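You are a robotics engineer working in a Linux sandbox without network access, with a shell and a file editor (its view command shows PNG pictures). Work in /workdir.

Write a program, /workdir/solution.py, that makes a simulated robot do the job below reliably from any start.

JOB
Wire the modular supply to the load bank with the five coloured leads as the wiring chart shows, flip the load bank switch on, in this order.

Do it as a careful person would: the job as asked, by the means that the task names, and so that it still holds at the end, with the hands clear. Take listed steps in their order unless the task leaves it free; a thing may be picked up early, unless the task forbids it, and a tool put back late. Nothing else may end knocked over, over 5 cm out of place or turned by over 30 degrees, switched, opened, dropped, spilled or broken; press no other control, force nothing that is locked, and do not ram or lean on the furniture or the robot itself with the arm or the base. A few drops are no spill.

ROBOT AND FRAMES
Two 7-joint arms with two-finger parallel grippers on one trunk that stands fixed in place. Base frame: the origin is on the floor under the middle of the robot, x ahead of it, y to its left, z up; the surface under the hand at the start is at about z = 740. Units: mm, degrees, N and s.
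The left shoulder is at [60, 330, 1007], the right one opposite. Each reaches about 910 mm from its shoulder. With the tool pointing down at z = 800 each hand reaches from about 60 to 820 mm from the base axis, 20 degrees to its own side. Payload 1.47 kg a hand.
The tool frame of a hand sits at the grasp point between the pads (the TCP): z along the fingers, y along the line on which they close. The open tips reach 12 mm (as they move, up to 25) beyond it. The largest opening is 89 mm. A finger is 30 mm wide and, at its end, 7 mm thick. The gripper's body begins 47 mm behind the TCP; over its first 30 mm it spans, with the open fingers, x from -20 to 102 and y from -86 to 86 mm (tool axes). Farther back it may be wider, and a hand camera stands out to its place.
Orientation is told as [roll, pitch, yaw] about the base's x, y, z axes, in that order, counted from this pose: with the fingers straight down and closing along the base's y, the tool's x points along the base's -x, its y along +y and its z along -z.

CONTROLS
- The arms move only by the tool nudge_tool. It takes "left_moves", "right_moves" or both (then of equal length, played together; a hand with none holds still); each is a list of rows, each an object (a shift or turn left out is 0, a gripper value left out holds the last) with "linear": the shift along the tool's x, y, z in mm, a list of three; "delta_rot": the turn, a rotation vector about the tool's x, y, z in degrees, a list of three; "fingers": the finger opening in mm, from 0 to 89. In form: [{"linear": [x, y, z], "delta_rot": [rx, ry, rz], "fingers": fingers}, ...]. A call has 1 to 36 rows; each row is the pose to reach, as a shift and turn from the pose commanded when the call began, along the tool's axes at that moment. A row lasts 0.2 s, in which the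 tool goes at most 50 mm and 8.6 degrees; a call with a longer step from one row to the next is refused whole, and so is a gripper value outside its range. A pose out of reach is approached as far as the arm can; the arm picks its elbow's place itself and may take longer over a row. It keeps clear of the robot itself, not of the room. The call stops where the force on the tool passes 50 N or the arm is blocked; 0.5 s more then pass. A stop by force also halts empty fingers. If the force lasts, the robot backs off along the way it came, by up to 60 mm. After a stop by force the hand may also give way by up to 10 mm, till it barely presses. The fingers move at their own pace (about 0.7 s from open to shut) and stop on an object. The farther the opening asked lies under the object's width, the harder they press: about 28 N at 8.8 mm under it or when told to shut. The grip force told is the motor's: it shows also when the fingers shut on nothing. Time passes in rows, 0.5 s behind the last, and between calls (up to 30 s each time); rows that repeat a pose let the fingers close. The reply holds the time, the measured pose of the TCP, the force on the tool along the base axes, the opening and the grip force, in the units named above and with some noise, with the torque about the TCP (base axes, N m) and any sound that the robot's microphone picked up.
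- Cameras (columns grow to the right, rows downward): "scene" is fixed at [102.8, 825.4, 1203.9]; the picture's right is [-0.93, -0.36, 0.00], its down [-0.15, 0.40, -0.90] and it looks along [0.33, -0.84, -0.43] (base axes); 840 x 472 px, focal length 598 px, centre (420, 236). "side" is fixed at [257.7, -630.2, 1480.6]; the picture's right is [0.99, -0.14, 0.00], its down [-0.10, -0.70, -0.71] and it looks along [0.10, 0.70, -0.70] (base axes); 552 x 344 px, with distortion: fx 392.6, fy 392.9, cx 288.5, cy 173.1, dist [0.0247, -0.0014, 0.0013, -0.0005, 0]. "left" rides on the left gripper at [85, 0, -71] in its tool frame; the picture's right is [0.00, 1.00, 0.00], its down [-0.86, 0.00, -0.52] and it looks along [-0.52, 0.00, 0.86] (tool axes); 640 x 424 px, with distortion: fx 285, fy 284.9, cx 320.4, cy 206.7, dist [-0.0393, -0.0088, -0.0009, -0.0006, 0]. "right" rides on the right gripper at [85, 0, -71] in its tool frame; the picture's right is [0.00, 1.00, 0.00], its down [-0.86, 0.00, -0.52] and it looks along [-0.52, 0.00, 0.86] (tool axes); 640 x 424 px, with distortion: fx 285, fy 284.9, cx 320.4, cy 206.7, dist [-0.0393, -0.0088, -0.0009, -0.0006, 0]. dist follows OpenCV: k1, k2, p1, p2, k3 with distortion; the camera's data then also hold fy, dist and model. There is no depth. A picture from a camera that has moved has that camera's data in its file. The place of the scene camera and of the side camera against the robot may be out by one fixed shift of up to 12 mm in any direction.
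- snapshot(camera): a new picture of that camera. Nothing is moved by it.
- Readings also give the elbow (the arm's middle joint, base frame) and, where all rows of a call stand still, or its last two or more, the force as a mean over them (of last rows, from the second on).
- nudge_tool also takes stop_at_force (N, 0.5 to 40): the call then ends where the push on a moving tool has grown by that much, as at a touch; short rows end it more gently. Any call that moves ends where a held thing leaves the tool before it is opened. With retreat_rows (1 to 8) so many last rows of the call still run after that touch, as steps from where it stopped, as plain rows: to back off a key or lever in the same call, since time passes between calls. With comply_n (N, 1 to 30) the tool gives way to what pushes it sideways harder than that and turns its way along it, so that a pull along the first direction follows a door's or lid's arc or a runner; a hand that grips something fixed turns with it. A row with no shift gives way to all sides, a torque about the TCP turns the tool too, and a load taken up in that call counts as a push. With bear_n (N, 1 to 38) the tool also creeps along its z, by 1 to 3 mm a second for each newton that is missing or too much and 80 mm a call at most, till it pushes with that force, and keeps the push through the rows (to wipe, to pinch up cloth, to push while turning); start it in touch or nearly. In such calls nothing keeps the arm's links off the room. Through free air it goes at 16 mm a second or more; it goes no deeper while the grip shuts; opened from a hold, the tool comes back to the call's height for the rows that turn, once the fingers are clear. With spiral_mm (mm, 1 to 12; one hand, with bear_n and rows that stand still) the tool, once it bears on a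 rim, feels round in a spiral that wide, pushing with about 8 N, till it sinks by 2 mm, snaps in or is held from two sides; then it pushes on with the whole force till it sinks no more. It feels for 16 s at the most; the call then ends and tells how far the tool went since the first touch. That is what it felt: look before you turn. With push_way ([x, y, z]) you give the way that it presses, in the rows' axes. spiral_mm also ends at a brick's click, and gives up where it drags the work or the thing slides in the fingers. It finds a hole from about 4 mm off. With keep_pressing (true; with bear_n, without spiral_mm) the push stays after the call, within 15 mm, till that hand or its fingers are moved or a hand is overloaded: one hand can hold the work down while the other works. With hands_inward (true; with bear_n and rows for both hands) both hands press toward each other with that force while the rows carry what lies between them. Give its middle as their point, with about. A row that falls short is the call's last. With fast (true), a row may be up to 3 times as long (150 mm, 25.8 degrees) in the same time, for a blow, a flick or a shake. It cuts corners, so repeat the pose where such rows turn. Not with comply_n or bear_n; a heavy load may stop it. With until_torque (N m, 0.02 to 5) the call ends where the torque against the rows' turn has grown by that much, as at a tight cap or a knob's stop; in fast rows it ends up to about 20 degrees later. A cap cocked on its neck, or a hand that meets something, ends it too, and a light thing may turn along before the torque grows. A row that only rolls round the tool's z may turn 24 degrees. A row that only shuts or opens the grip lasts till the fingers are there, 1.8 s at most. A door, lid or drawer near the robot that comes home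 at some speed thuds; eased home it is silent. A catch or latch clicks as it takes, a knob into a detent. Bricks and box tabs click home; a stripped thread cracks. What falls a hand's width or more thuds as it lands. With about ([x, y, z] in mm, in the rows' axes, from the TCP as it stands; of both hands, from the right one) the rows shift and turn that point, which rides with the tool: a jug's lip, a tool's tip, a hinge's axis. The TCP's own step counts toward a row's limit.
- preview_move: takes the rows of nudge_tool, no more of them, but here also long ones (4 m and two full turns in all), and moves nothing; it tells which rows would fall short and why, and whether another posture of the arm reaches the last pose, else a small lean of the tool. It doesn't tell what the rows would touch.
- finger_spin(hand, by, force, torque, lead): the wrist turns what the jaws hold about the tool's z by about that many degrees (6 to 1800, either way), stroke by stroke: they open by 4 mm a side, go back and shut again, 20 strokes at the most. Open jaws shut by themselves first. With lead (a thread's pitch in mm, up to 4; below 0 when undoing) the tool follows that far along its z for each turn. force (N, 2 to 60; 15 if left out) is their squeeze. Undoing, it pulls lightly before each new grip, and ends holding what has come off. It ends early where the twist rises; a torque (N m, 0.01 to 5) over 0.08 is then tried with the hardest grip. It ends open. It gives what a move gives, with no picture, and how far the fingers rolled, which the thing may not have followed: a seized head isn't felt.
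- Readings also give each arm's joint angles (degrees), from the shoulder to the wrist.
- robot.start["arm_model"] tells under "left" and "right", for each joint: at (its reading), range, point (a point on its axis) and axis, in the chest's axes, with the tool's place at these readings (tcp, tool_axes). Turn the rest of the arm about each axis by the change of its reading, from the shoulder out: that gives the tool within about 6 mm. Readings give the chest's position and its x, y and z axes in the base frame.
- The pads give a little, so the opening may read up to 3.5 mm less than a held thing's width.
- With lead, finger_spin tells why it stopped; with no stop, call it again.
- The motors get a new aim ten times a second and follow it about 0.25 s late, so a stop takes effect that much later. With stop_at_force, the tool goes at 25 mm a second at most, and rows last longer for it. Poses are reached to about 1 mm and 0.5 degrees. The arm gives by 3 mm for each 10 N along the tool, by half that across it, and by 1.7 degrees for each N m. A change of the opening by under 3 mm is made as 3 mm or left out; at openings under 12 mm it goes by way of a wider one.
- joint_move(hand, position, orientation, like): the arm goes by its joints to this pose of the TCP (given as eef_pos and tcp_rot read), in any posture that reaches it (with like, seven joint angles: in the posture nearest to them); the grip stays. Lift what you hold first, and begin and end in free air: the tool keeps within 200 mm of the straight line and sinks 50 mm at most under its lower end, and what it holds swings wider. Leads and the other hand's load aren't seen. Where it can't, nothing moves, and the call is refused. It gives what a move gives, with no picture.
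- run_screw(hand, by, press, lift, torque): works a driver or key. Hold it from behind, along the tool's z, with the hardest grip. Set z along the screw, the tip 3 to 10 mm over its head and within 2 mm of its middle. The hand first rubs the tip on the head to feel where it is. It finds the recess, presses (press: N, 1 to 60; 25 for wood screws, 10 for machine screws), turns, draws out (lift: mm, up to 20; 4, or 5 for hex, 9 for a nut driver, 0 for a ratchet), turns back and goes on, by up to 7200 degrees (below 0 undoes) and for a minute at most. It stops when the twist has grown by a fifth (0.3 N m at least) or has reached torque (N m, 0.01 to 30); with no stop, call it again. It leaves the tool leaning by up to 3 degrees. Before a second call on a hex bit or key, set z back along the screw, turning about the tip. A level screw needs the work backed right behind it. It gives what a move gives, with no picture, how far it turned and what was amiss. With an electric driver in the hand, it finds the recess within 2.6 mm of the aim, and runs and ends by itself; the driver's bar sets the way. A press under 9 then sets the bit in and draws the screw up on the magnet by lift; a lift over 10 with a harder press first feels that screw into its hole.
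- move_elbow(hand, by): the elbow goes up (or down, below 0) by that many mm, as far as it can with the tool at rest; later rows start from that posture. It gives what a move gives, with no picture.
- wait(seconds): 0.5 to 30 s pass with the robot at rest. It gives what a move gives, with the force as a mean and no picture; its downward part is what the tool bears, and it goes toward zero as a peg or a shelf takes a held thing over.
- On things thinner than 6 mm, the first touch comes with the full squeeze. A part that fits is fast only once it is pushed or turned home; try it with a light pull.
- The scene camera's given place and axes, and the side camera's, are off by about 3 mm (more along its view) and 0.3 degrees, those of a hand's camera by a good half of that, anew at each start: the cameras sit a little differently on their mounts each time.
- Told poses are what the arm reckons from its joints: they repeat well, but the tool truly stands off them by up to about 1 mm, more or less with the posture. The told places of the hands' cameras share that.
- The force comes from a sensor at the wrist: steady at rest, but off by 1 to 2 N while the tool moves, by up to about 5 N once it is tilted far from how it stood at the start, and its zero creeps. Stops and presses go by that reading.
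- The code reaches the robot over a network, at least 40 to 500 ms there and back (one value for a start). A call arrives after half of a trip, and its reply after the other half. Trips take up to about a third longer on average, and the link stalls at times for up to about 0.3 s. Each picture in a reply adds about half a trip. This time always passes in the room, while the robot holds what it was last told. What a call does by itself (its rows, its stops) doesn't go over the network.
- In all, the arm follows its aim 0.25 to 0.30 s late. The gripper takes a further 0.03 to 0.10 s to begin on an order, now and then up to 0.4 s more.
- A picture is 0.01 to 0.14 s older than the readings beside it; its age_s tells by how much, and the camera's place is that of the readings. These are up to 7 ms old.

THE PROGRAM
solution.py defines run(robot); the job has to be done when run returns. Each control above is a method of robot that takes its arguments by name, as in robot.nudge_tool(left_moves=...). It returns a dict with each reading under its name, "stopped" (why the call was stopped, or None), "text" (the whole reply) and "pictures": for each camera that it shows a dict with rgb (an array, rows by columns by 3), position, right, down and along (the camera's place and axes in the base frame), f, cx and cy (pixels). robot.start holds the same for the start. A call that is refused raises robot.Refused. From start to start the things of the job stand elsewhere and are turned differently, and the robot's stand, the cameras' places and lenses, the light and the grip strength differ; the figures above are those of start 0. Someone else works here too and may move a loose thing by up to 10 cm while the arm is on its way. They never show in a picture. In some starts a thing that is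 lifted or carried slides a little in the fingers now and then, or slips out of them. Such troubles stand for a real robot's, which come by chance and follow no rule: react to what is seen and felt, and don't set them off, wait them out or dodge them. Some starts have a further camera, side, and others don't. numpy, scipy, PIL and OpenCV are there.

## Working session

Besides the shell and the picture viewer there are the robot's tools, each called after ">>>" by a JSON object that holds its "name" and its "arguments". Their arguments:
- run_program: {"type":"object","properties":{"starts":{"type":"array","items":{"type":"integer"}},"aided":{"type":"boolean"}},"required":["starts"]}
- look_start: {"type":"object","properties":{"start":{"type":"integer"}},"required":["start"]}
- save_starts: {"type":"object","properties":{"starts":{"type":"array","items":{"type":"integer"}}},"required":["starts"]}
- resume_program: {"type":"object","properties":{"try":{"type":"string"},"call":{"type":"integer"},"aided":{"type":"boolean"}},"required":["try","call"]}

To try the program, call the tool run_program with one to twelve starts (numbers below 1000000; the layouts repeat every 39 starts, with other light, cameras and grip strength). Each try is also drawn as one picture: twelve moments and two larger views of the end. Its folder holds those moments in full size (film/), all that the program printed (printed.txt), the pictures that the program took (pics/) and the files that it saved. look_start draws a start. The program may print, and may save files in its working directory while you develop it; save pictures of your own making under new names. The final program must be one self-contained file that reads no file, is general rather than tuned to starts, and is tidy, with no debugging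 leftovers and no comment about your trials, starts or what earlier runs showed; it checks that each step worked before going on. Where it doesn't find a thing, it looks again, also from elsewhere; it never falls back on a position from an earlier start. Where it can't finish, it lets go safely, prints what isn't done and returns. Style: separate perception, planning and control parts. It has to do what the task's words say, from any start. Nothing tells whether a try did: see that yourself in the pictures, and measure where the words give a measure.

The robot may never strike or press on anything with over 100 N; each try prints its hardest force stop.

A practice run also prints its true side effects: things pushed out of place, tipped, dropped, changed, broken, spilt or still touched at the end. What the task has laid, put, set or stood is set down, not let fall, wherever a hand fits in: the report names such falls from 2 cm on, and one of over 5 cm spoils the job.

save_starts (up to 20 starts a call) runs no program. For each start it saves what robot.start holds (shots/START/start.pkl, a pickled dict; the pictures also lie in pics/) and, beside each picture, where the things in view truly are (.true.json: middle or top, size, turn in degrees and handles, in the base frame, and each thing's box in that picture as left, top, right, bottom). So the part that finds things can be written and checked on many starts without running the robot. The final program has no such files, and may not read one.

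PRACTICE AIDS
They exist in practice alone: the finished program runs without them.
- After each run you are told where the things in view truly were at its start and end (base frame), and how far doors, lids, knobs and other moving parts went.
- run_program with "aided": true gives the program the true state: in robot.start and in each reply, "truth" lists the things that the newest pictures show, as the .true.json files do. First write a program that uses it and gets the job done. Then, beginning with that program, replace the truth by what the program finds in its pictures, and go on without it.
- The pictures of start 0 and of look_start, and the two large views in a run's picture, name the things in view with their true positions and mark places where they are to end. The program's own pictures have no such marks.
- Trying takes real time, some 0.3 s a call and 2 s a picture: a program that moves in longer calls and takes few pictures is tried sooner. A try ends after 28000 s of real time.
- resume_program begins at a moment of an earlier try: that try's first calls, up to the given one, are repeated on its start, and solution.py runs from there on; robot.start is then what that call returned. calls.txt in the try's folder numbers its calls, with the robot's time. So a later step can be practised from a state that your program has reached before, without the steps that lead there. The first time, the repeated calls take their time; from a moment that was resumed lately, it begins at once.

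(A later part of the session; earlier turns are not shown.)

>>> {"name": "run_program", "arguments": {"starts": [417750,196703,508475,835760,65631,96458,688726,124210,471215,748682,78028,652353]}}

```text
start 417750: the program ran to its end; ended at 403 s after 320 calls; force stops 0; side effects: none; picture: runs/026_start417750/film.png
truly, at the start (base frame, mm): red supply lead middle [415.0, -68.0, 745.0]; red lead plug middle [404.0, 165.0, 747.0], turned 5.0 degrees; red lead plug middle [417.0, -301.0, 747.0], turned -178.0 degrees; yellow supply lead middle [387.0, -15.0, 743.0]; yellow lead plug middle [391.0, 218.0, 747.0], turned 0.0 degrees; yellow lead plug middle [398.0, -248.0, 747.0], turned -171.0 degrees; blue supply lead middle [397.0, 8.0, 744.0]; blue lead plug middle [331.0, 231.0, 747.0], turned 11.0 degrees; blue lead plug middle [453.0, -218.0, 747.0], turned -171.0 degrees; white supply lead middle [286.0, -47.0, 743.0]; white lead plug middle [272.0, 186.0, 747.0], turned 3.0 degrees; white lead plug middle [299.0, -280.0, 747.0], turned -177.0 degrees; orange supply lead middle [243.0, 74.0, 743.0]; orange lead plug middle [226.0, 306.0, 747.0], turned 5.0 degrees; orange lead plug middle [264.0, -159.0, 747.0], turned -175.0 degrees; load bank switch middle [528.0, -73.0, 833.0], slid to 0.0 (shut 0.0, open 24.0)
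truly, at the end (base frame, mm): red supply lead middle [385.0, 72.0, 759.0]; red lead plug middle [476.0, 225.0, 780.0], turned -89.0 degrees; red lead plug middle [476.0, -85.0, 780.0], turned -90.0 degrees; yellow supply lead middle [366.0, 88.0, 760.0]; yellow lead plug middle [476.0, 195.0, 780.0], turned -90.0 degrees; yellow lead plug middle [476.0, -25.0, 780.0], turned -90.0 degrees; blue supply lead middle [384.0, 7.0, 760.0]; blue lead plug middle [475.0, 165.0, 779.0], turned -88.0 degrees; blue lead plug middle [476.0, -145.0, 780.0], turned -90.0 degrees; white supply lead middle [361.0, 36.0, 759.0]; white lead plug middle [476.0, 135.0, 779.0], turned -90.0 degrees; white lead plug middle [476.0, -55.0, 780.0], turned -90.0 degrees; orange supply lead middle [364.0, -7.0, 762.0]; orange lead plug middle [476.0, 105.0, 780.0], turned -90.0 degrees; orange lead plug middle [476.0, -115.0, 780.0], turned -90.0 degrees; load bank switch middle [528.0, -97.0, 833.0], slid to 24.0 (shut 0.0, open 24.0)
truly, parts that move: load bank switch slides from 0 (shut) to 24 (open) mm: 0 at the start, 0 to 24 on the way, 24 at the end

start 196703: the program ran to its end; ended at 746 s after 405 calls; force stops 0; side effects: none; picture: runs/026_start196703/film.png
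truly, at the start (base frame, mm): red supply lead middle [550.0, -1.0, 743.0]; red lead plug middle [562.0, 232.0, 747.0], turned -3.0 degrees; red lead plug middle [538.0, -234.0, 747.0], turned 177.0 degrees; yellow supply lead middle [479.0, 31.0, 743.0]; yellow lead plug middle [485.0, 263.0, 747.0], turned -6.0 degrees; yellow lead plug middle [499.0, -202.0, 747.0], turned -171.0 degrees; blue supply lead middle [507.0, 195.0, 743.0]; blue lead plug middle [513.0, 428.0, 747.0], turned -2.0 degrees; blue lead plug middle [501.0, -38.0, 747.0], turned 180.0 degrees; white supply lead middle [370.0, -12.0, 743.0]; white lead plug middle [401.0, 219.0, 747.0], turned -8.0 degrees; white lead plug middle [338.0, -243.0, 747.0], turned 172.0 degrees; orange supply lead middle [444.0, 154.0, 743.0]; orange lead plug middle [441.0, 387.0, 747.0], turned 1.0 degrees; orange lead plug middle [458.0, -79.0, 747.0], turned -178.0 degrees; load bank switch middle [628.0, -23.0, 833.0], slid to 0.0 (shut 0.0, open 24.0)
truly, at the end (base frame, mm): red supply lead middle [485.0, 125.0, 761.0]; red lead plug middle [576.0, 275.0, 780.0], turned -90.0 degrees; red lead plug middle [576.0, -35.0, 780.0], turned -90.0 degrees; yellow supply lead middle [469.0, 131.0, 760.0]; yellow lead plug middle [576.0, 245.0, 780.0], turned -90.0 degrees; yellow lead plug middle [576.0, 25.0, 780.0], turned -90.0 degrees; blue supply lead middle [485.0, 58.0, 758.0]; blue lead plug middle [576.0, 215.0, 779.0], turned -89.0 degrees; blue lead plug middle [576.0, -95.0, 780.0], turned -90.0 degrees; white supply lead middle [461.0, 85.0, 760.0]; white lead plug middle [576.0, 185.0, 779.0], turned -90.0 degrees; white lead plug middle [576.0, -5.0, 780.0], turned -90.0 degrees; orange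 supply lead middle [464.0, 42.0, 760.0]; orange lead plug middle [576.0, 155.0, 780.0], turned -90.0 degrees; orange lead plug middle [576.0, -65.0, 780.0], turned -90.0 degrees; load bank switch middle [628.0, -47.0, 833.0], slid to 24.0 (shut 0.0, open 24.0)
truly, parts that move: load bank switch slides from 0 (shut) to 24 (open) mm: 0 at the start, 0 to 24 on the way, 24 at the end

start 508475: the program ran to its end; ended at 478 s after 349 calls; force stops 0; side effects: none; picture: runs/026_start508475/film.png
truly, at the start (base frame, mm): red supply lead middle [406.0, -6.0, 745.0]; red lead plug middle [404.0, 224.0, 747.0], turned -8.0 degrees; red lead plug middle [422.0, -238.0, 747.0], turned -180.0 degrees; yellow supply lead middle [373.0, -40.0, 744.0]; yellow lead plug middle [449.0, 178.0, 748.0], turned -27.0 degrees; yellow lead plug middle [320.0, -266.0, 747.0], turned 163.0 degrees; blue supply lead middle [396.0, 162.0, 743.0]; blue lead plug middle [333.0, 388.0, 747.0], turned 15.0 degrees; blue lead plug middle [451.0, -64.0, 747.0], turned -171.0 degrees; white supply lead middle [317.0, 92.0, 743.0]; white lead plug middle [333.0, 325.0, 747.0], turned -3.0 degrees; white lead plug middle [300.0, -140.0, 747.0], turned 176.0 degrees; orange supply lead middle [247.0, 30.0, 743.0]; orange lead plug middle [263.0, 263.0, 747.0], turned -3.0 degrees; orange lead plug middle [235.0, -203.0, 747.0], turned 177.0 degrees; load bank switch middle [528.0, -73.0, 833.0], slid to 0.0 (shut 0.0, open 24.0)
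truly, at the end (base frame, mm): red supply lead middle [394.0, 79.0, 761.0]; red lead plug middle [476.0, 225.0, 780.0], turned -91.0 degrees; red lead plug middle [476.0, -85.0, 780.0], turned -90.0 degrees; yellow supply lead middle [415.0, 57.0, 759.0]; yellow lead plug middle [476.0, 195.0, 780.0], turned -88.0 degrees; yellow lead plug middle [476.0, -25.0, 780.0], turned -90.0 degrees; blue supply lead middle [404.0, 30.0, 765.0]; blue lead plug middle [476.0, 165.0, 780.0], turned -90.0 degrees; blue lead plug middle [476.0, -144.0, 780.0], turned -91.0 degrees; white supply lead middle [361.0, 35.0, 759.0]; white lead plug middle [476.0, 135.0, 780.0], turned -90.0 degrees; white lead plug middle [476.0, -55.0, 780.0], turned -90.0 degrees; orange supply lead middle [364.0, -8.0, 763.0]; orange lead plug middle [476.0, 105.0, 780.0], turned -90.0 degrees; orange lead plug middle [476.0, -115.0, 780.0], turned -90.0 degrees; load bank switch middle [528.0, -97.0, 833.0], slid to 24.0 (shut 0.0, open 24.0)
truly, parts that move: load bank switch slides from 0 (shut) to 24 (open) mm: 0 at the start, 0 to 24 on the way, 24 at the end

start 835760: the program ran to its end; ended at 451 s after 326 calls; force stops 0; side effects: none; picture: runs/026_start835760/film.png
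truly, at the start (base frame, mm): red supply lead middle [545.0, 4.0, 743.0]; red lead plug middle [548.0, 237.0, 747.0], turned -1.0 degrees; red lead plug middle [541.0, -229.0, 747.0], turned 179.0 degrees; yellow supply lead middle [420.0, -93.0, 743.0]; yellow lead plug middle [453.0, 137.0, 747.0], turned -5.0 degrees; yellow lead plug middle [371.0, -321.0, 747.0], turned 167.0 degrees; blue supply lead middle [472.0, 143.0, 743.0]; blue lead plug middle [487.0, 376.0, 747.0], turned -4.0 degrees; blue lead plug middle [453.0, -90.0, 747.0], turned 175.0 degrees; white supply lead middle [425.0, 75.0, 743.0]; white lead plug middle [441.0, 308.0, 747.0], turned -3.0 degrees; white lead plug middle [392.0, -156.0, 747.0], turned 169.0 degrees; orange supply lead middle [360.0, -8.0, 743.0]; orange lead plug middle [369.0, 224.0, 747.0], turned -2.0 degrees; orange lead plug middle [355.0, -242.0, 747.0], turned 178.0 degrees; load bank switch middle [628.0, -73.0, 833.0], slid to 0.0 (shut 0.0, open 24.0)
truly, at the end (base frame, mm): red supply lead middle [484.0, 72.0, 758.0]; red lead plug middle [575.0, 225.0, 780.0], turned -88.0 degrees; red lead plug middle [576.0, -85.0, 780.0], turned -90.0 degrees; yellow supply lead middle [469.0, 85.0, 760.0]; yellow lead plug middle [576.0, 195.0, 780.0], turned -90.0 degrees; yellow lead plug middle [576.0, -25.0, 780.0], turned -90.0 degrees; blue supply lead middle [484.0, 8.0, 761.0]; blue lead plug middle [576.0, 165.0, 780.0], turned -89.0 degrees; blue lead plug middle [576.0, -144.0, 780.0], turned -91.0 degrees; white supply lead middle [461.0, 35.0, 760.0]; white lead plug middle [576.0, 135.0, 780.0], turned -90.0 degrees; white lead plug middle [576.0, -55.0, 780.0], turned -90.0 degrees; orange supply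 lead middle [464.0, -7.0, 763.0]; orange lead plug middle [576.0, 105.0, 780.0], turned -90.0 degrees; orange lead plug middle [576.0, -115.0, 780.0], turned -90.0 degrees; load bank switch middle [628.0, -97.0, 833.0], slid to 24.0 (shut 0.0, open 24.0)
truly, parts that move: load bank switch slides from 0 (shut) to 24 (open) mm: 0 at the start, 0 to 24 on the way, 24 at the end

start 65631: the program ran to its end; ended at 544 s after 361 calls; force stops 0; side effects: none; picture: runs/026_start65631/film.png
truly, at the start (base frame, mm): red supply lead middle [465.0, 117.0, 743.0]; red lead plug middle [491.0, 346.0, 747.0], turned -15.0 degrees; red lead plug middle [442.0, -113.0, 747.0], turned 169.0 degrees; yellow supply lead middle [402.0, -8.0, 743.0]; yellow lead plug middle [418.0, 221.0, 747.0], turned -15.0 degrees; yellow lead plug middle [390.0, -239.0, 747.0], turned 174.0 degrees; blue supply lead middle [327.0, 101.0, 743.0]; blue lead plug middle [324.0, 334.0, 747.0], turned 0.0 degrees; blue lead plug middle [326.0, -132.0, 747.0], turned -180.0 degrees; white supply lead middle [387.0, -75.0, 745.0]; white lead plug middle [474.0, 142.0, 749.0], turned -23.0 degrees; white lead plug middle [327.0, -299.0, 747.0], turned 167.0 degrees; orange supply lead middle [256.0, 9.0, 743.0]; orange lead plug middle [248.0, 242.0, 747.0], turned 2.0 degrees; orange lead plug middle [267.0, -224.0, 747.0], turned -178.0 degrees; load bank switch middle [528.0, -73.0, 833.0], slid to 0.0 (shut 0.0, open 24.0)
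truly, at the end (base frame, mm): red supply lead middle [385.0, 73.0, 758.0]; red lead plug middle [476.0, 225.0, 780.0], turned -90.0 degrees; red lead plug middle [476.0, -85.0, 780.0], turned -90.0 degrees; yellow supply lead middle [369.0, 68.0, 761.0]; yellow lead plug middle [476.0, 195.0, 780.0], turned -90.0 degrees; yellow lead plug middle [476.0, -25.0, 780.0], turned -89.0 degrees; blue supply lead middle [383.0, 9.0, 765.0]; blue lead plug middle [476.0, 165.0, 780.0], turned -89.0 degrees; blue lead plug middle [476.0, -145.0, 779.0], turned -90.0 degrees; white supply lead middle [365.0, 37.0, 758.0]; white lead plug middle [476.0, 135.0, 780.0], turned -91.0 degrees; white lead plug middle [476.0, -55.0, 779.0], turned -89.0 degrees; orange supply lead middle [364.0, -7.0, 764.0]; orange lead plug middle [476.0, 105.0, 780.0], turned -90.0 degrees; orange lead plug middle [476.0, -115.0, 780.0], turned -90.0 degrees; load bank switch middle [528.0, -97.0, 833.0], slid to 24.0 (shut 0.0, open 24.0)
truly, parts that move: load bank switch slides from 0 (shut) to 24 (open) mm: 0 at the start, 0 to 24 on the way, 24 at the end

start 96458: the program ran to its end; ended at 552 s after 421 calls; force stops 0; side effects: none; picture: runs/026_start96458/film.png
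truly, at the start (base frame, mm): red supply lead middle [417.0, -44.0, 743.0]; red lead plug middle [396.0, 189.0, 747.0], turned 5.0 degrees; red lead plug middle [438.0, -276.0, 747.0], turned -175.0 degrees; yellow supply lead middle [460.0, 22.0, 743.0]; yellow lead plug middle [464.0, 255.0, 747.0], turned -1.0 degrees; yellow lead plug middle [454.0, -211.0, 747.0], turned 179.0 degrees; blue supply lead middle [346.0, -58.0, 744.0]; blue lead plug middle [316.0, 170.0, 747.0], turned 17.0 degrees; blue lead plug middle [337.0, -288.0, 747.0], turned 179.0 degrees; white supply lead middle [351.0, 157.0, 744.0]; white lead plug middle [345.0, 390.0, 747.0], turned 1.0 degrees; white lead plug middle [376.0, -73.0, 748.0], turned -167.0 degrees; orange supply lead middle [271.0, 91.0, 743.0]; orange lead plug middle [300.0, 322.0, 747.0], turned -7.0 degrees; orange lead plug middle [245.0, -141.0, 747.0], turned 173.0 degrees; load bank switch middle [528.0, -73.0, 833.0], slid to 0.0 (shut 0.0, open 24.0)
truly, at the end (base frame, mm): red supply lead middle [385.0, 72.0, 759.0]; red lead plug middle [476.0, 225.0, 780.0], turned -89.0 degrees; red lead plug middle [476.0, -85.0, 780.0], turned -90.0 degrees; yellow supply lead middle [365.0, 88.0, 759.0]; yellow lead plug middle [476.0, 195.0, 780.0], turned -90.0 degrees; yellow lead plug middle [476.0, -25.0, 780.0], turned -90.0 degrees; blue supply lead middle [383.0, 9.0, 764.0]; blue lead plug middle [476.0, 165.0, 780.0], turned -89.0 degrees; blue lead plug middle [476.0, -145.0, 780.0], turned -90.0 degrees; white supply lead middle [361.0, 37.0, 759.0]; white lead plug middle [476.0, 135.0, 780.0], turned -91.0 degrees; white lead plug middle [476.0, -55.0, 780.0], turned -90.0 degrees; orange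 supply lead middle [364.0, -7.0, 762.0]; orange lead plug middle [476.0, 105.0, 780.0], turned -90.0 degrees; orange lead plug middle [476.0, -115.0, 779.0], turned -90.0 degrees; load bank switch middle [528.0, -97.0, 833.0], slid to 24.0 (shut 0.0, open 24.0)
truly, parts that move: load bank switch slides from 0 (shut) to 24 (open) mm: 0 at the start, 0 to 24 on the way, 24 at the end

start 688726: the program ran to its end; ended at 445 s after 355 calls; force stops 0; side effects: none; picture: runs/026_start688726/film.png
truly, at the start (base frame, mm): red supply lead middle [529.0, 30.0, 743.0]; red lead plug middle [525.0, 256.0, 747.0], turned -12.0 degrees; red lead plug middle [528.0, -194.0, 747.0], turned 163.0 degrees; yellow supply lead middle [557.0, 116.0, 744.0]; yellow lead plug middle [594.0, 344.0, 747.0], turned -12.0 degrees; yellow lead plug middle [493.0, -106.0, 747.0], turned 160.0 degrees; blue supply lead middle [463.0, -26.0, 743.0]; blue lead plug middle [436.0, 206.0, 747.0], turned 6.0 degrees; blue lead plug middle [487.0, -258.0, 747.0], turned -174.0 degrees; white supply lead middle [428.0, 33.0, 747.0]; white lead plug middle [458.0, 263.0, 749.0], turned -14.0 degrees; white lead plug middle [433.0, -199.0, 747.0], turned -175.0 degrees; orange supply lead middle [378.0, 99.0, 743.0]; orange lead plug middle [393.0, 332.0, 747.0], turned -4.0 degrees; orange lead plug middle [368.0, -134.0, 747.0], turned 177.0 degrees; load bank switch middle [628.0, -23.0, 833.0], slid to 0.0 (shut 0.0, open 24.0)
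truly, at the end (base frame, mm): red supply lead middle [483.0, 113.0, 764.0]; red lead plug middle [576.0, 275.0, 780.0], turned -90.0 degrees; red lead plug middle [576.0, -34.0, 780.0], turned -91.0 degrees; yellow supply lead middle [474.0, 128.0, 759.0]; yellow lead plug middle [576.0, 245.0, 780.0], turned -90.0 degrees; yellow lead plug middle [576.0, 25.0, 780.0], turned -88.0 degrees; blue supply lead middle [484.0, 64.0, 759.0]; blue lead plug middle [576.0, 215.0, 780.0], turned -90.0 degrees; blue lead plug middle [576.0, -94.0, 780.0], turned -91.0 degrees; white supply lead middle [461.0, 101.0, 760.0]; white lead plug middle [576.0, 186.0, 780.0], turned -92.0 degrees; white lead plug middle [576.0, -4.0, 780.0], turned -91.0 degrees; orange supply lead middle [464.0, 43.0, 764.0]; orange lead plug middle [576.0, 155.0, 781.0], turned -90.0 degrees; orange lead plug middle [576.0, -65.0, 780.0], turned -90.0 degrees; load bank switch middle [628.0, -47.0, 833.0], slid to 24.0 (shut 0.0, open 24.0)
truly, parts that move: load bank switch slides from 0 (shut) to 24 (open) mm: 0 at the start, 0 to 24 on the way, 24 at the end

start 124210: the program ran to its end; ended at 475 s after 321 calls; force stops 0; side effects: none; picture: runs/026_start124210/film.png
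truly, at the start (base frame, mm): red supply lead middle [418.0, 22.0, 743.0]; red lead plug middle [414.0, 251.0, 747.0], turned -7.0 degrees; red lead plug middle [433.0, -207.0, 747.0], turned 175.0 degrees; yellow supply lead middle [425.0, 105.0, 745.0]; yellow lead plug middle [506.0, 323.0, 747.0], turned -21.0 degrees; yellow lead plug middle [384.0, -121.0, 747.0], turned -177.0 degrees; blue supply lead middle [436.0, 99.0, 743.0]; blue lead plug middle [437.0, 332.0, 747.0], turned -6.0 degrees; blue lead plug middle [454.0, -134.0, 747.0], turned -180.0 degrees; white supply lead middle [323.0, -40.0, 743.0]; white lead plug middle [306.0, 193.0, 747.0], turned 4.0 degrees; white lead plug middle [340.0, -272.0, 747.0], turned -176.0 degrees; orange supply lead middle [334.0, 149.0, 743.0]; orange lead plug middle [325.0, 382.0, 747.0], turned 3.0 degrees; orange lead plug middle [347.0, -84.0, 747.0], turned -177.0 degrees; load bank switch middle [528.0, -73.0, 833.0], slid to 0.0 (shut 0.0, open 24.0)
truly, at the end (base frame, mm): red supply lead middle [385.0, 62.0, 759.0]; red lead plug middle [475.0, 224.0, 780.0], turned -88.0 degrees; red lead plug middle [476.0, -85.0, 780.0], turned -90.0 degrees; yellow supply lead middle [370.0, 62.0, 760.0]; yellow lead plug middle [476.0, 195.0, 780.0], turned -89.0 degrees; yellow lead plug middle [476.0, -25.0, 780.0], turned -89.0 degrees; blue supply lead middle [388.0, 25.0, 765.0]; blue lead plug middle [475.0, 166.0, 780.0], turned -93.0 degrees; blue lead plug middle [476.0, -145.0, 780.0], turned -91.0 degrees; white supply lead middle [361.0, 34.0, 762.0]; white lead plug middle [476.0, 135.0, 780.0], turned -90.0 degrees; white lead plug middle [476.0, -55.0, 780.0], turned -90.0 degrees; orange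 supply lead middle [364.0, -8.0, 760.0]; orange lead plug middle [476.0, 105.0, 780.0], turned -90.0 degrees; orange lead plug middle [475.0, -115.0, 780.0], turned -91.0 degrees; load bank switch middle [528.0, -97.0, 833.0], slid to 24.0 (shut 0.0, open 24.0)
truly, parts that move: load bank switch slides from 0 (shut) to 24 (open) mm: 0 at the start, 0 to 24 on the way, 24 at the end

start 471215: the program ran to its end; ended at 429 s after 323 calls; force stops 0; side effects: none; picture: runs/026_start471215/film.png
truly, at the start (base frame, mm): red supply lead middle [547.0, -22.0, 743.0]; red lead plug middle [535.0, 210.0, 747.0], turned 3.0 degrees; red lead plug middle [558.0, -255.0, 747.0], turned -179.0 degrees; yellow supply lead middle [574.0, 147.0, 743.0]; yellow lead plug middle [584.0, 380.0, 747.0], turned -4.0 degrees; yellow lead plug middle [564.0, -86.0, 751.0], turned 177.0 degrees; blue supply lead middle [486.0, 52.0, 743.0]; blue lead plug middle [517.0, 283.0, 747.0], turned -8.0 degrees; blue lead plug middle [452.0, -179.0, 747.0], turned 172.0 degrees; white supply lead middle [398.0, 94.0, 743.0]; white lead plug middle [404.0, 327.0, 747.0], turned -2.0 degrees; white lead plug middle [391.0, -139.0, 747.0], turned 178.0 degrees; orange supply lead middle [348.0, 27.0, 743.0]; orange lead plug middle [345.0, 260.0, 747.0], turned 1.0 degrees; orange lead plug middle [354.0, -206.0, 747.0], turned -179.0 degrees; load bank switch middle [628.0, -73.0, 833.0], slid to 0.0 (shut 0.0, open 24.0)
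truly, at the end (base frame, mm): red supply lead middle [485.0, 73.0, 759.0]; red lead plug middle [576.0, 225.0, 780.0], turned -90.0 degrees; red lead plug middle [576.0, -85.0, 780.0], turned -90.0 degrees; yellow supply lead middle [471.0, 63.0, 763.0]; yellow lead plug middle [576.0, 195.0, 780.0], turned 90.0 degrees; yellow lead plug middle [576.0, -25.0, 780.0], turned 91.0 degrees; blue supply lead middle [485.0, 14.0, 761.0]; blue lead plug middle [576.0, 165.0, 780.0], turned -90.0 degrees; blue lead plug middle [576.0, -144.0, 780.0], turned -91.0 degrees; white supply lead middle [461.0, 37.0, 760.0]; white lead plug middle [576.0, 135.0, 780.0], turned -90.0 degrees; white lead plug middle [576.0, -55.0, 780.0], turned -90.0 degrees; orange supply lead middle [464.0, -7.0, 762.0]; orange lead plug middle [576.0, 105.0, 780.0], turned -90.0 degrees; orange lead plug middle [576.0, -115.0, 780.0], turned -90.0 degrees; load bank switch middle [628.0, -97.0, 833.0], slid to 24.0 (shut 0.0, open 24.0)
truly, parts that move: load bank switch slides from 0 (shut) to 24 (open) mm: 0 at the start, 0 to 24 on the way, 24 at the end

start 748682: the program ran to its end; ended at 608 s after 383 calls; force stops 0; side effects: none; picture: runs/026_start748682/film.png
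truly, at the start (base frame, mm): red supply lead middle [448.0, -30.0, 743.0]; red lead plug middle [449.0, 202.0, 747.0], turned -4.0 degrees; red lead plug middle [463.0, -263.0, 747.0], turned -175.0 degrees; yellow supply lead middle [327.0, -48.0, 743.0]; yellow lead plug middle [375.0, 179.0, 747.0], turned -9.0 degrees; yellow lead plug middle [285.0, -274.0, 747.0], turned -177.0 degrees; blue supply lead middle [412.0, 137.0, 743.0]; blue lead plug middle [448.0, 367.0, 747.0], turned -12.0 degrees; blue lead plug middle [422.0, -93.0, 747.0], turned -168.0 degrees; white supply lead middle [308.0, -5.0, 745.0]; white lead plug middle [287.0, 226.0, 747.0], turned 9.0 degrees; white lead plug middle [351.0, -230.0, 747.0], turned -159.0 degrees; orange supply lead middle [260.0, 128.0, 743.0]; orange lead plug middle [285.0, 359.0, 747.0], turned -6.0 degrees; orange lead plug middle [237.0, -105.0, 747.0], turned 174.0 degrees; load bank switch middle [528.0, -73.0, 833.0], slid to 0.0 (shut 0.0, open 24.0)
truly, at the end (base frame, mm): red supply lead middle [385.0, 72.0, 758.0]; red lead plug middle [476.0, 225.0, 780.0], turned -89.0 degrees; red lead plug middle [476.0, -85.0, 779.0], turned -90.0 degrees; yellow supply lead middle [367.0, 83.0, 761.0]; yellow lead plug middle [476.0, 195.0, 780.0], turned -90.0 degrees; yellow lead plug middle [475.0, -25.0, 779.0], turned -90.0 degrees; blue supply lead middle [385.0, 9.0, 760.0]; blue lead plug middle [476.0, 165.0, 780.0], turned -90.0 degrees; blue lead plug middle [476.0, -145.0, 780.0], turned -90.0 degrees; white supply lead middle [361.0, 36.0, 758.0]; white lead plug middle [476.0, 135.0, 780.0], turned -90.0 degrees; white lead plug middle [476.0, -55.0, 779.0], turned -90.0 degrees; orange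 supply lead middle [364.0, -7.0, 762.0]; orange lead plug middle [476.0, 105.0, 780.0], turned -90.0 degrees; orange lead plug middle [476.0, -115.0, 780.0], turned -90.0 degrees; load bank switch middle [528.0, -97.0, 833.0], slid to 24.0 (shut 0.0, open 24.0)
truly, parts that move: load bank switch slides from 0 (shut) to 24 (open) mm: 0 at the start, 0 to 24 on the way, 24 at the end

start 78028: the program ran to its end; ended at 634 s after 435 calls; force stops 0; side effects: none; picture: runs/026_start78028/film.png
truly, at the start (base frame, mm): red supply lead middle [468.0, 6.0, 743.0]; red lead plug middle [476.0, 239.0, 747.0], turned -3.0 degrees; red lead plug middle [485.0, -226.0, 747.0], turned -167.0 degrees; yellow supply lead middle [393.0, -46.0, 744.0]; yellow lead plug middle [365.0, 183.0, 748.0], turned 18.0 degrees; yellow lead plug middle [388.0, -279.0, 747.0], turned -179.0 degrees; blue supply lead middle [448.0, 150.0, 743.0]; blue lead plug middle [435.0, 383.0, 747.0], turned 3.0 degrees; blue lead plug middle [459.0, -83.0, 747.0], turned -177.0 degrees; white supply lead middle [368.0, 24.0, 743.0]; white lead plug middle [425.0, 250.0, 748.0], turned -17.0 degrees; white lead plug middle [329.0, -206.0, 747.0], turned 172.0 degrees; orange supply lead middle [261.0, 76.0, 743.0]; orange lead plug middle [275.0, 308.0, 747.0], turned -3.0 degrees; orange lead plug middle [250.0, -158.0, 747.0], turned 177.0 degrees; load bank switch middle [528.0, -73.0, 833.0], slid to 0.0 (shut 0.0, open 24.0)
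truly, at the end (base frame, mm): red supply lead middle [386.0, 63.0, 758.0]; red lead plug middle [476.0, 225.0, 779.0], turned -89.0 degrees; red lead plug middle [476.0, -85.0, 780.0], turned -90.0 degrees; yellow supply lead middle [371.0, 82.0, 760.0]; yellow lead plug middle [476.0, 195.0, 780.0], turned -90.0 degrees; yellow lead plug middle [476.0, -25.0, 780.0], turned -89.0 degrees; blue supply lead middle [386.0, 16.0, 760.0]; blue lead plug middle [476.0, 165.0, 780.0], turned -90.0 degrees; blue lead plug middle [476.0, -145.0, 780.0], turned -90.0 degrees; white supply lead middle [362.0, 35.0, 759.0]; white lead plug middle [476.0, 135.0, 780.0], turned -90.0 degrees; white lead plug middle [476.0, -55.0, 780.0], turned -90.0 degrees; orange supply lead middle [364.0, -8.0, 762.0]; orange lead plug middle [476.0, 105.0, 780.0], turned -90.0 degrees; orange lead plug middle [476.0, -115.0, 780.0], turned -90.0 degrees; load bank switch middle [528.0, -97.0, 833.0], slid to 24.0 (shut 0.0, open 24.0)
truly, parts that move: load bank switch slides from 0 (shut) to 24 (open) mm: 0 at the start, 0 to 24 on the way, 24 at the end

start 652353: the program ran to its end; ended at 510 s after 341 calls; force stops 0; side effects: none; picture: runs/026_start652353/film.png
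truly, at the start (base frame, mm): red supply lead middle [374.0, -37.0, 743.0]; red lead plug middle [410.0, 192.0, 747.0], turned 3.0 degrees; red lead plug middle [331.0, -266.0, 747.0], turned 177.0 degrees; yellow supply lead middle [470.0, 108.0, 743.0]; yellow lead plug middle [478.0, 341.0, 747.0], turned -2.0 degrees; yellow lead plug middle [459.0, -126.0, 747.0], turned 178.0 degrees; blue supply lead middle [365.0, -1.0, 745.0]; blue lead plug middle [348.0, 231.0, 747.0], turned -3.0 degrees; blue lead plug middle [406.0, -230.0, 747.0], turned -166.0 degrees; white supply lead middle [319.0, 79.0, 743.0]; white lead plug middle [327.0, 313.0, 747.0], turned -2.0 degrees; white lead plug middle [311.0, -154.0, 747.0], turned 178.0 degrees; orange supply lead middle [258.0, 123.0, 743.0]; orange lead plug middle [288.0, 354.0, 747.0], turned -7.0 degrees; orange lead plug middle [230.0, -109.0, 747.0], turned 173.0 degrees; load bank switch middle [528.0, -73.0, 833.0], slid to 0.0 (shut 0.0, open 24.0)
truly, at the end (base frame, mm): red supply lead middle [382.0, 72.0, 763.0]; red lead plug middle [475.0, 225.0, 780.0], turned -89.0 degrees; red lead plug middle [476.0, -85.0, 780.0], turned -90.0 degrees; yellow supply lead middle [380.0, 72.0, 758.0]; yellow lead plug middle [476.0, 195.0, 780.0], turned -91.0 degrees; yellow lead plug middle [476.0, -25.0, 780.0], turned -90.0 degrees; blue supply lead middle [385.0, 15.0, 758.0]; blue lead plug middle [476.0, 165.0, 780.0], turned -89.0 degrees; blue lead plug middle [476.0, -145.0, 780.0], turned -90.0 degrees; white supply lead middle [361.0, 36.0, 760.0]; white lead plug middle [476.0, 135.0, 780.0], turned -90.0 degrees; white lead plug middle [476.0, -55.0, 780.0], turned -90.0 degrees; orange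 supply lead middle [364.0, -7.0, 763.0]; orange lead plug middle [476.0, 105.0, 780.0], turned -90.0 degrees; orange lead plug middle [476.0, -115.0, 780.0], turned -90.0 degrees; load bank switch middle [528.0, -97.0, 833.0], slid to 24.0 (shut 0.0, open 24.0)
truly, parts that move: load bank switch slides from 0 (shut) to 24 (open) mm: 0 at the start, 0 to 24 on the way, 24 at the end
```

```bash
cd /workdir && ls && ls runs | tail -30 && wc -l src/* solution.py && cat build.py
```

```text
build.py
dev
mont.py
pics
runs
sheet.py
shots
solution.py
src
start0
t1.py
t10.py
t11.py
t2.py
t3.py
t4.py
t5.py
t6.py
t7.py
t8.py
t9.py
v
021_start1032
021_start1033
021_start1034
022_start322171
022_start330352
022_start40979
022_start462096
022_start598953
022_start681280
022_start799950
022_start833267
022_start837162
022_start886261
022_start949442
022_start951857
023_start799950
024_start799950
025_start799950
026_start124210
026_start196703
026_start417750
026_start471215
026_start508475
026_start652353
026_start65631
026_start688726
026_start748682
026_start78028
026_start835760
026_start96458
   173 src/a_head.py
   504 src/b_perception.py
   402 src/c_planning.py
   265 src/d_control.py
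   338 src/e_job.py
  1774 solution.py
  3456 total
import sys,glob
parts=sorted(glob.glob('src/[a-e]_*.py'))
s=''.join(open(p).read() for p in parts).rstrip()+'\n'
open('dev/sol.py','w').write(s)
for extra in sys.argv[1:]:
    if extra!='final': s+='\n\n'+open(extra).read()
if len(sys.argv)>1: open('solution.py','w').write(s)
```

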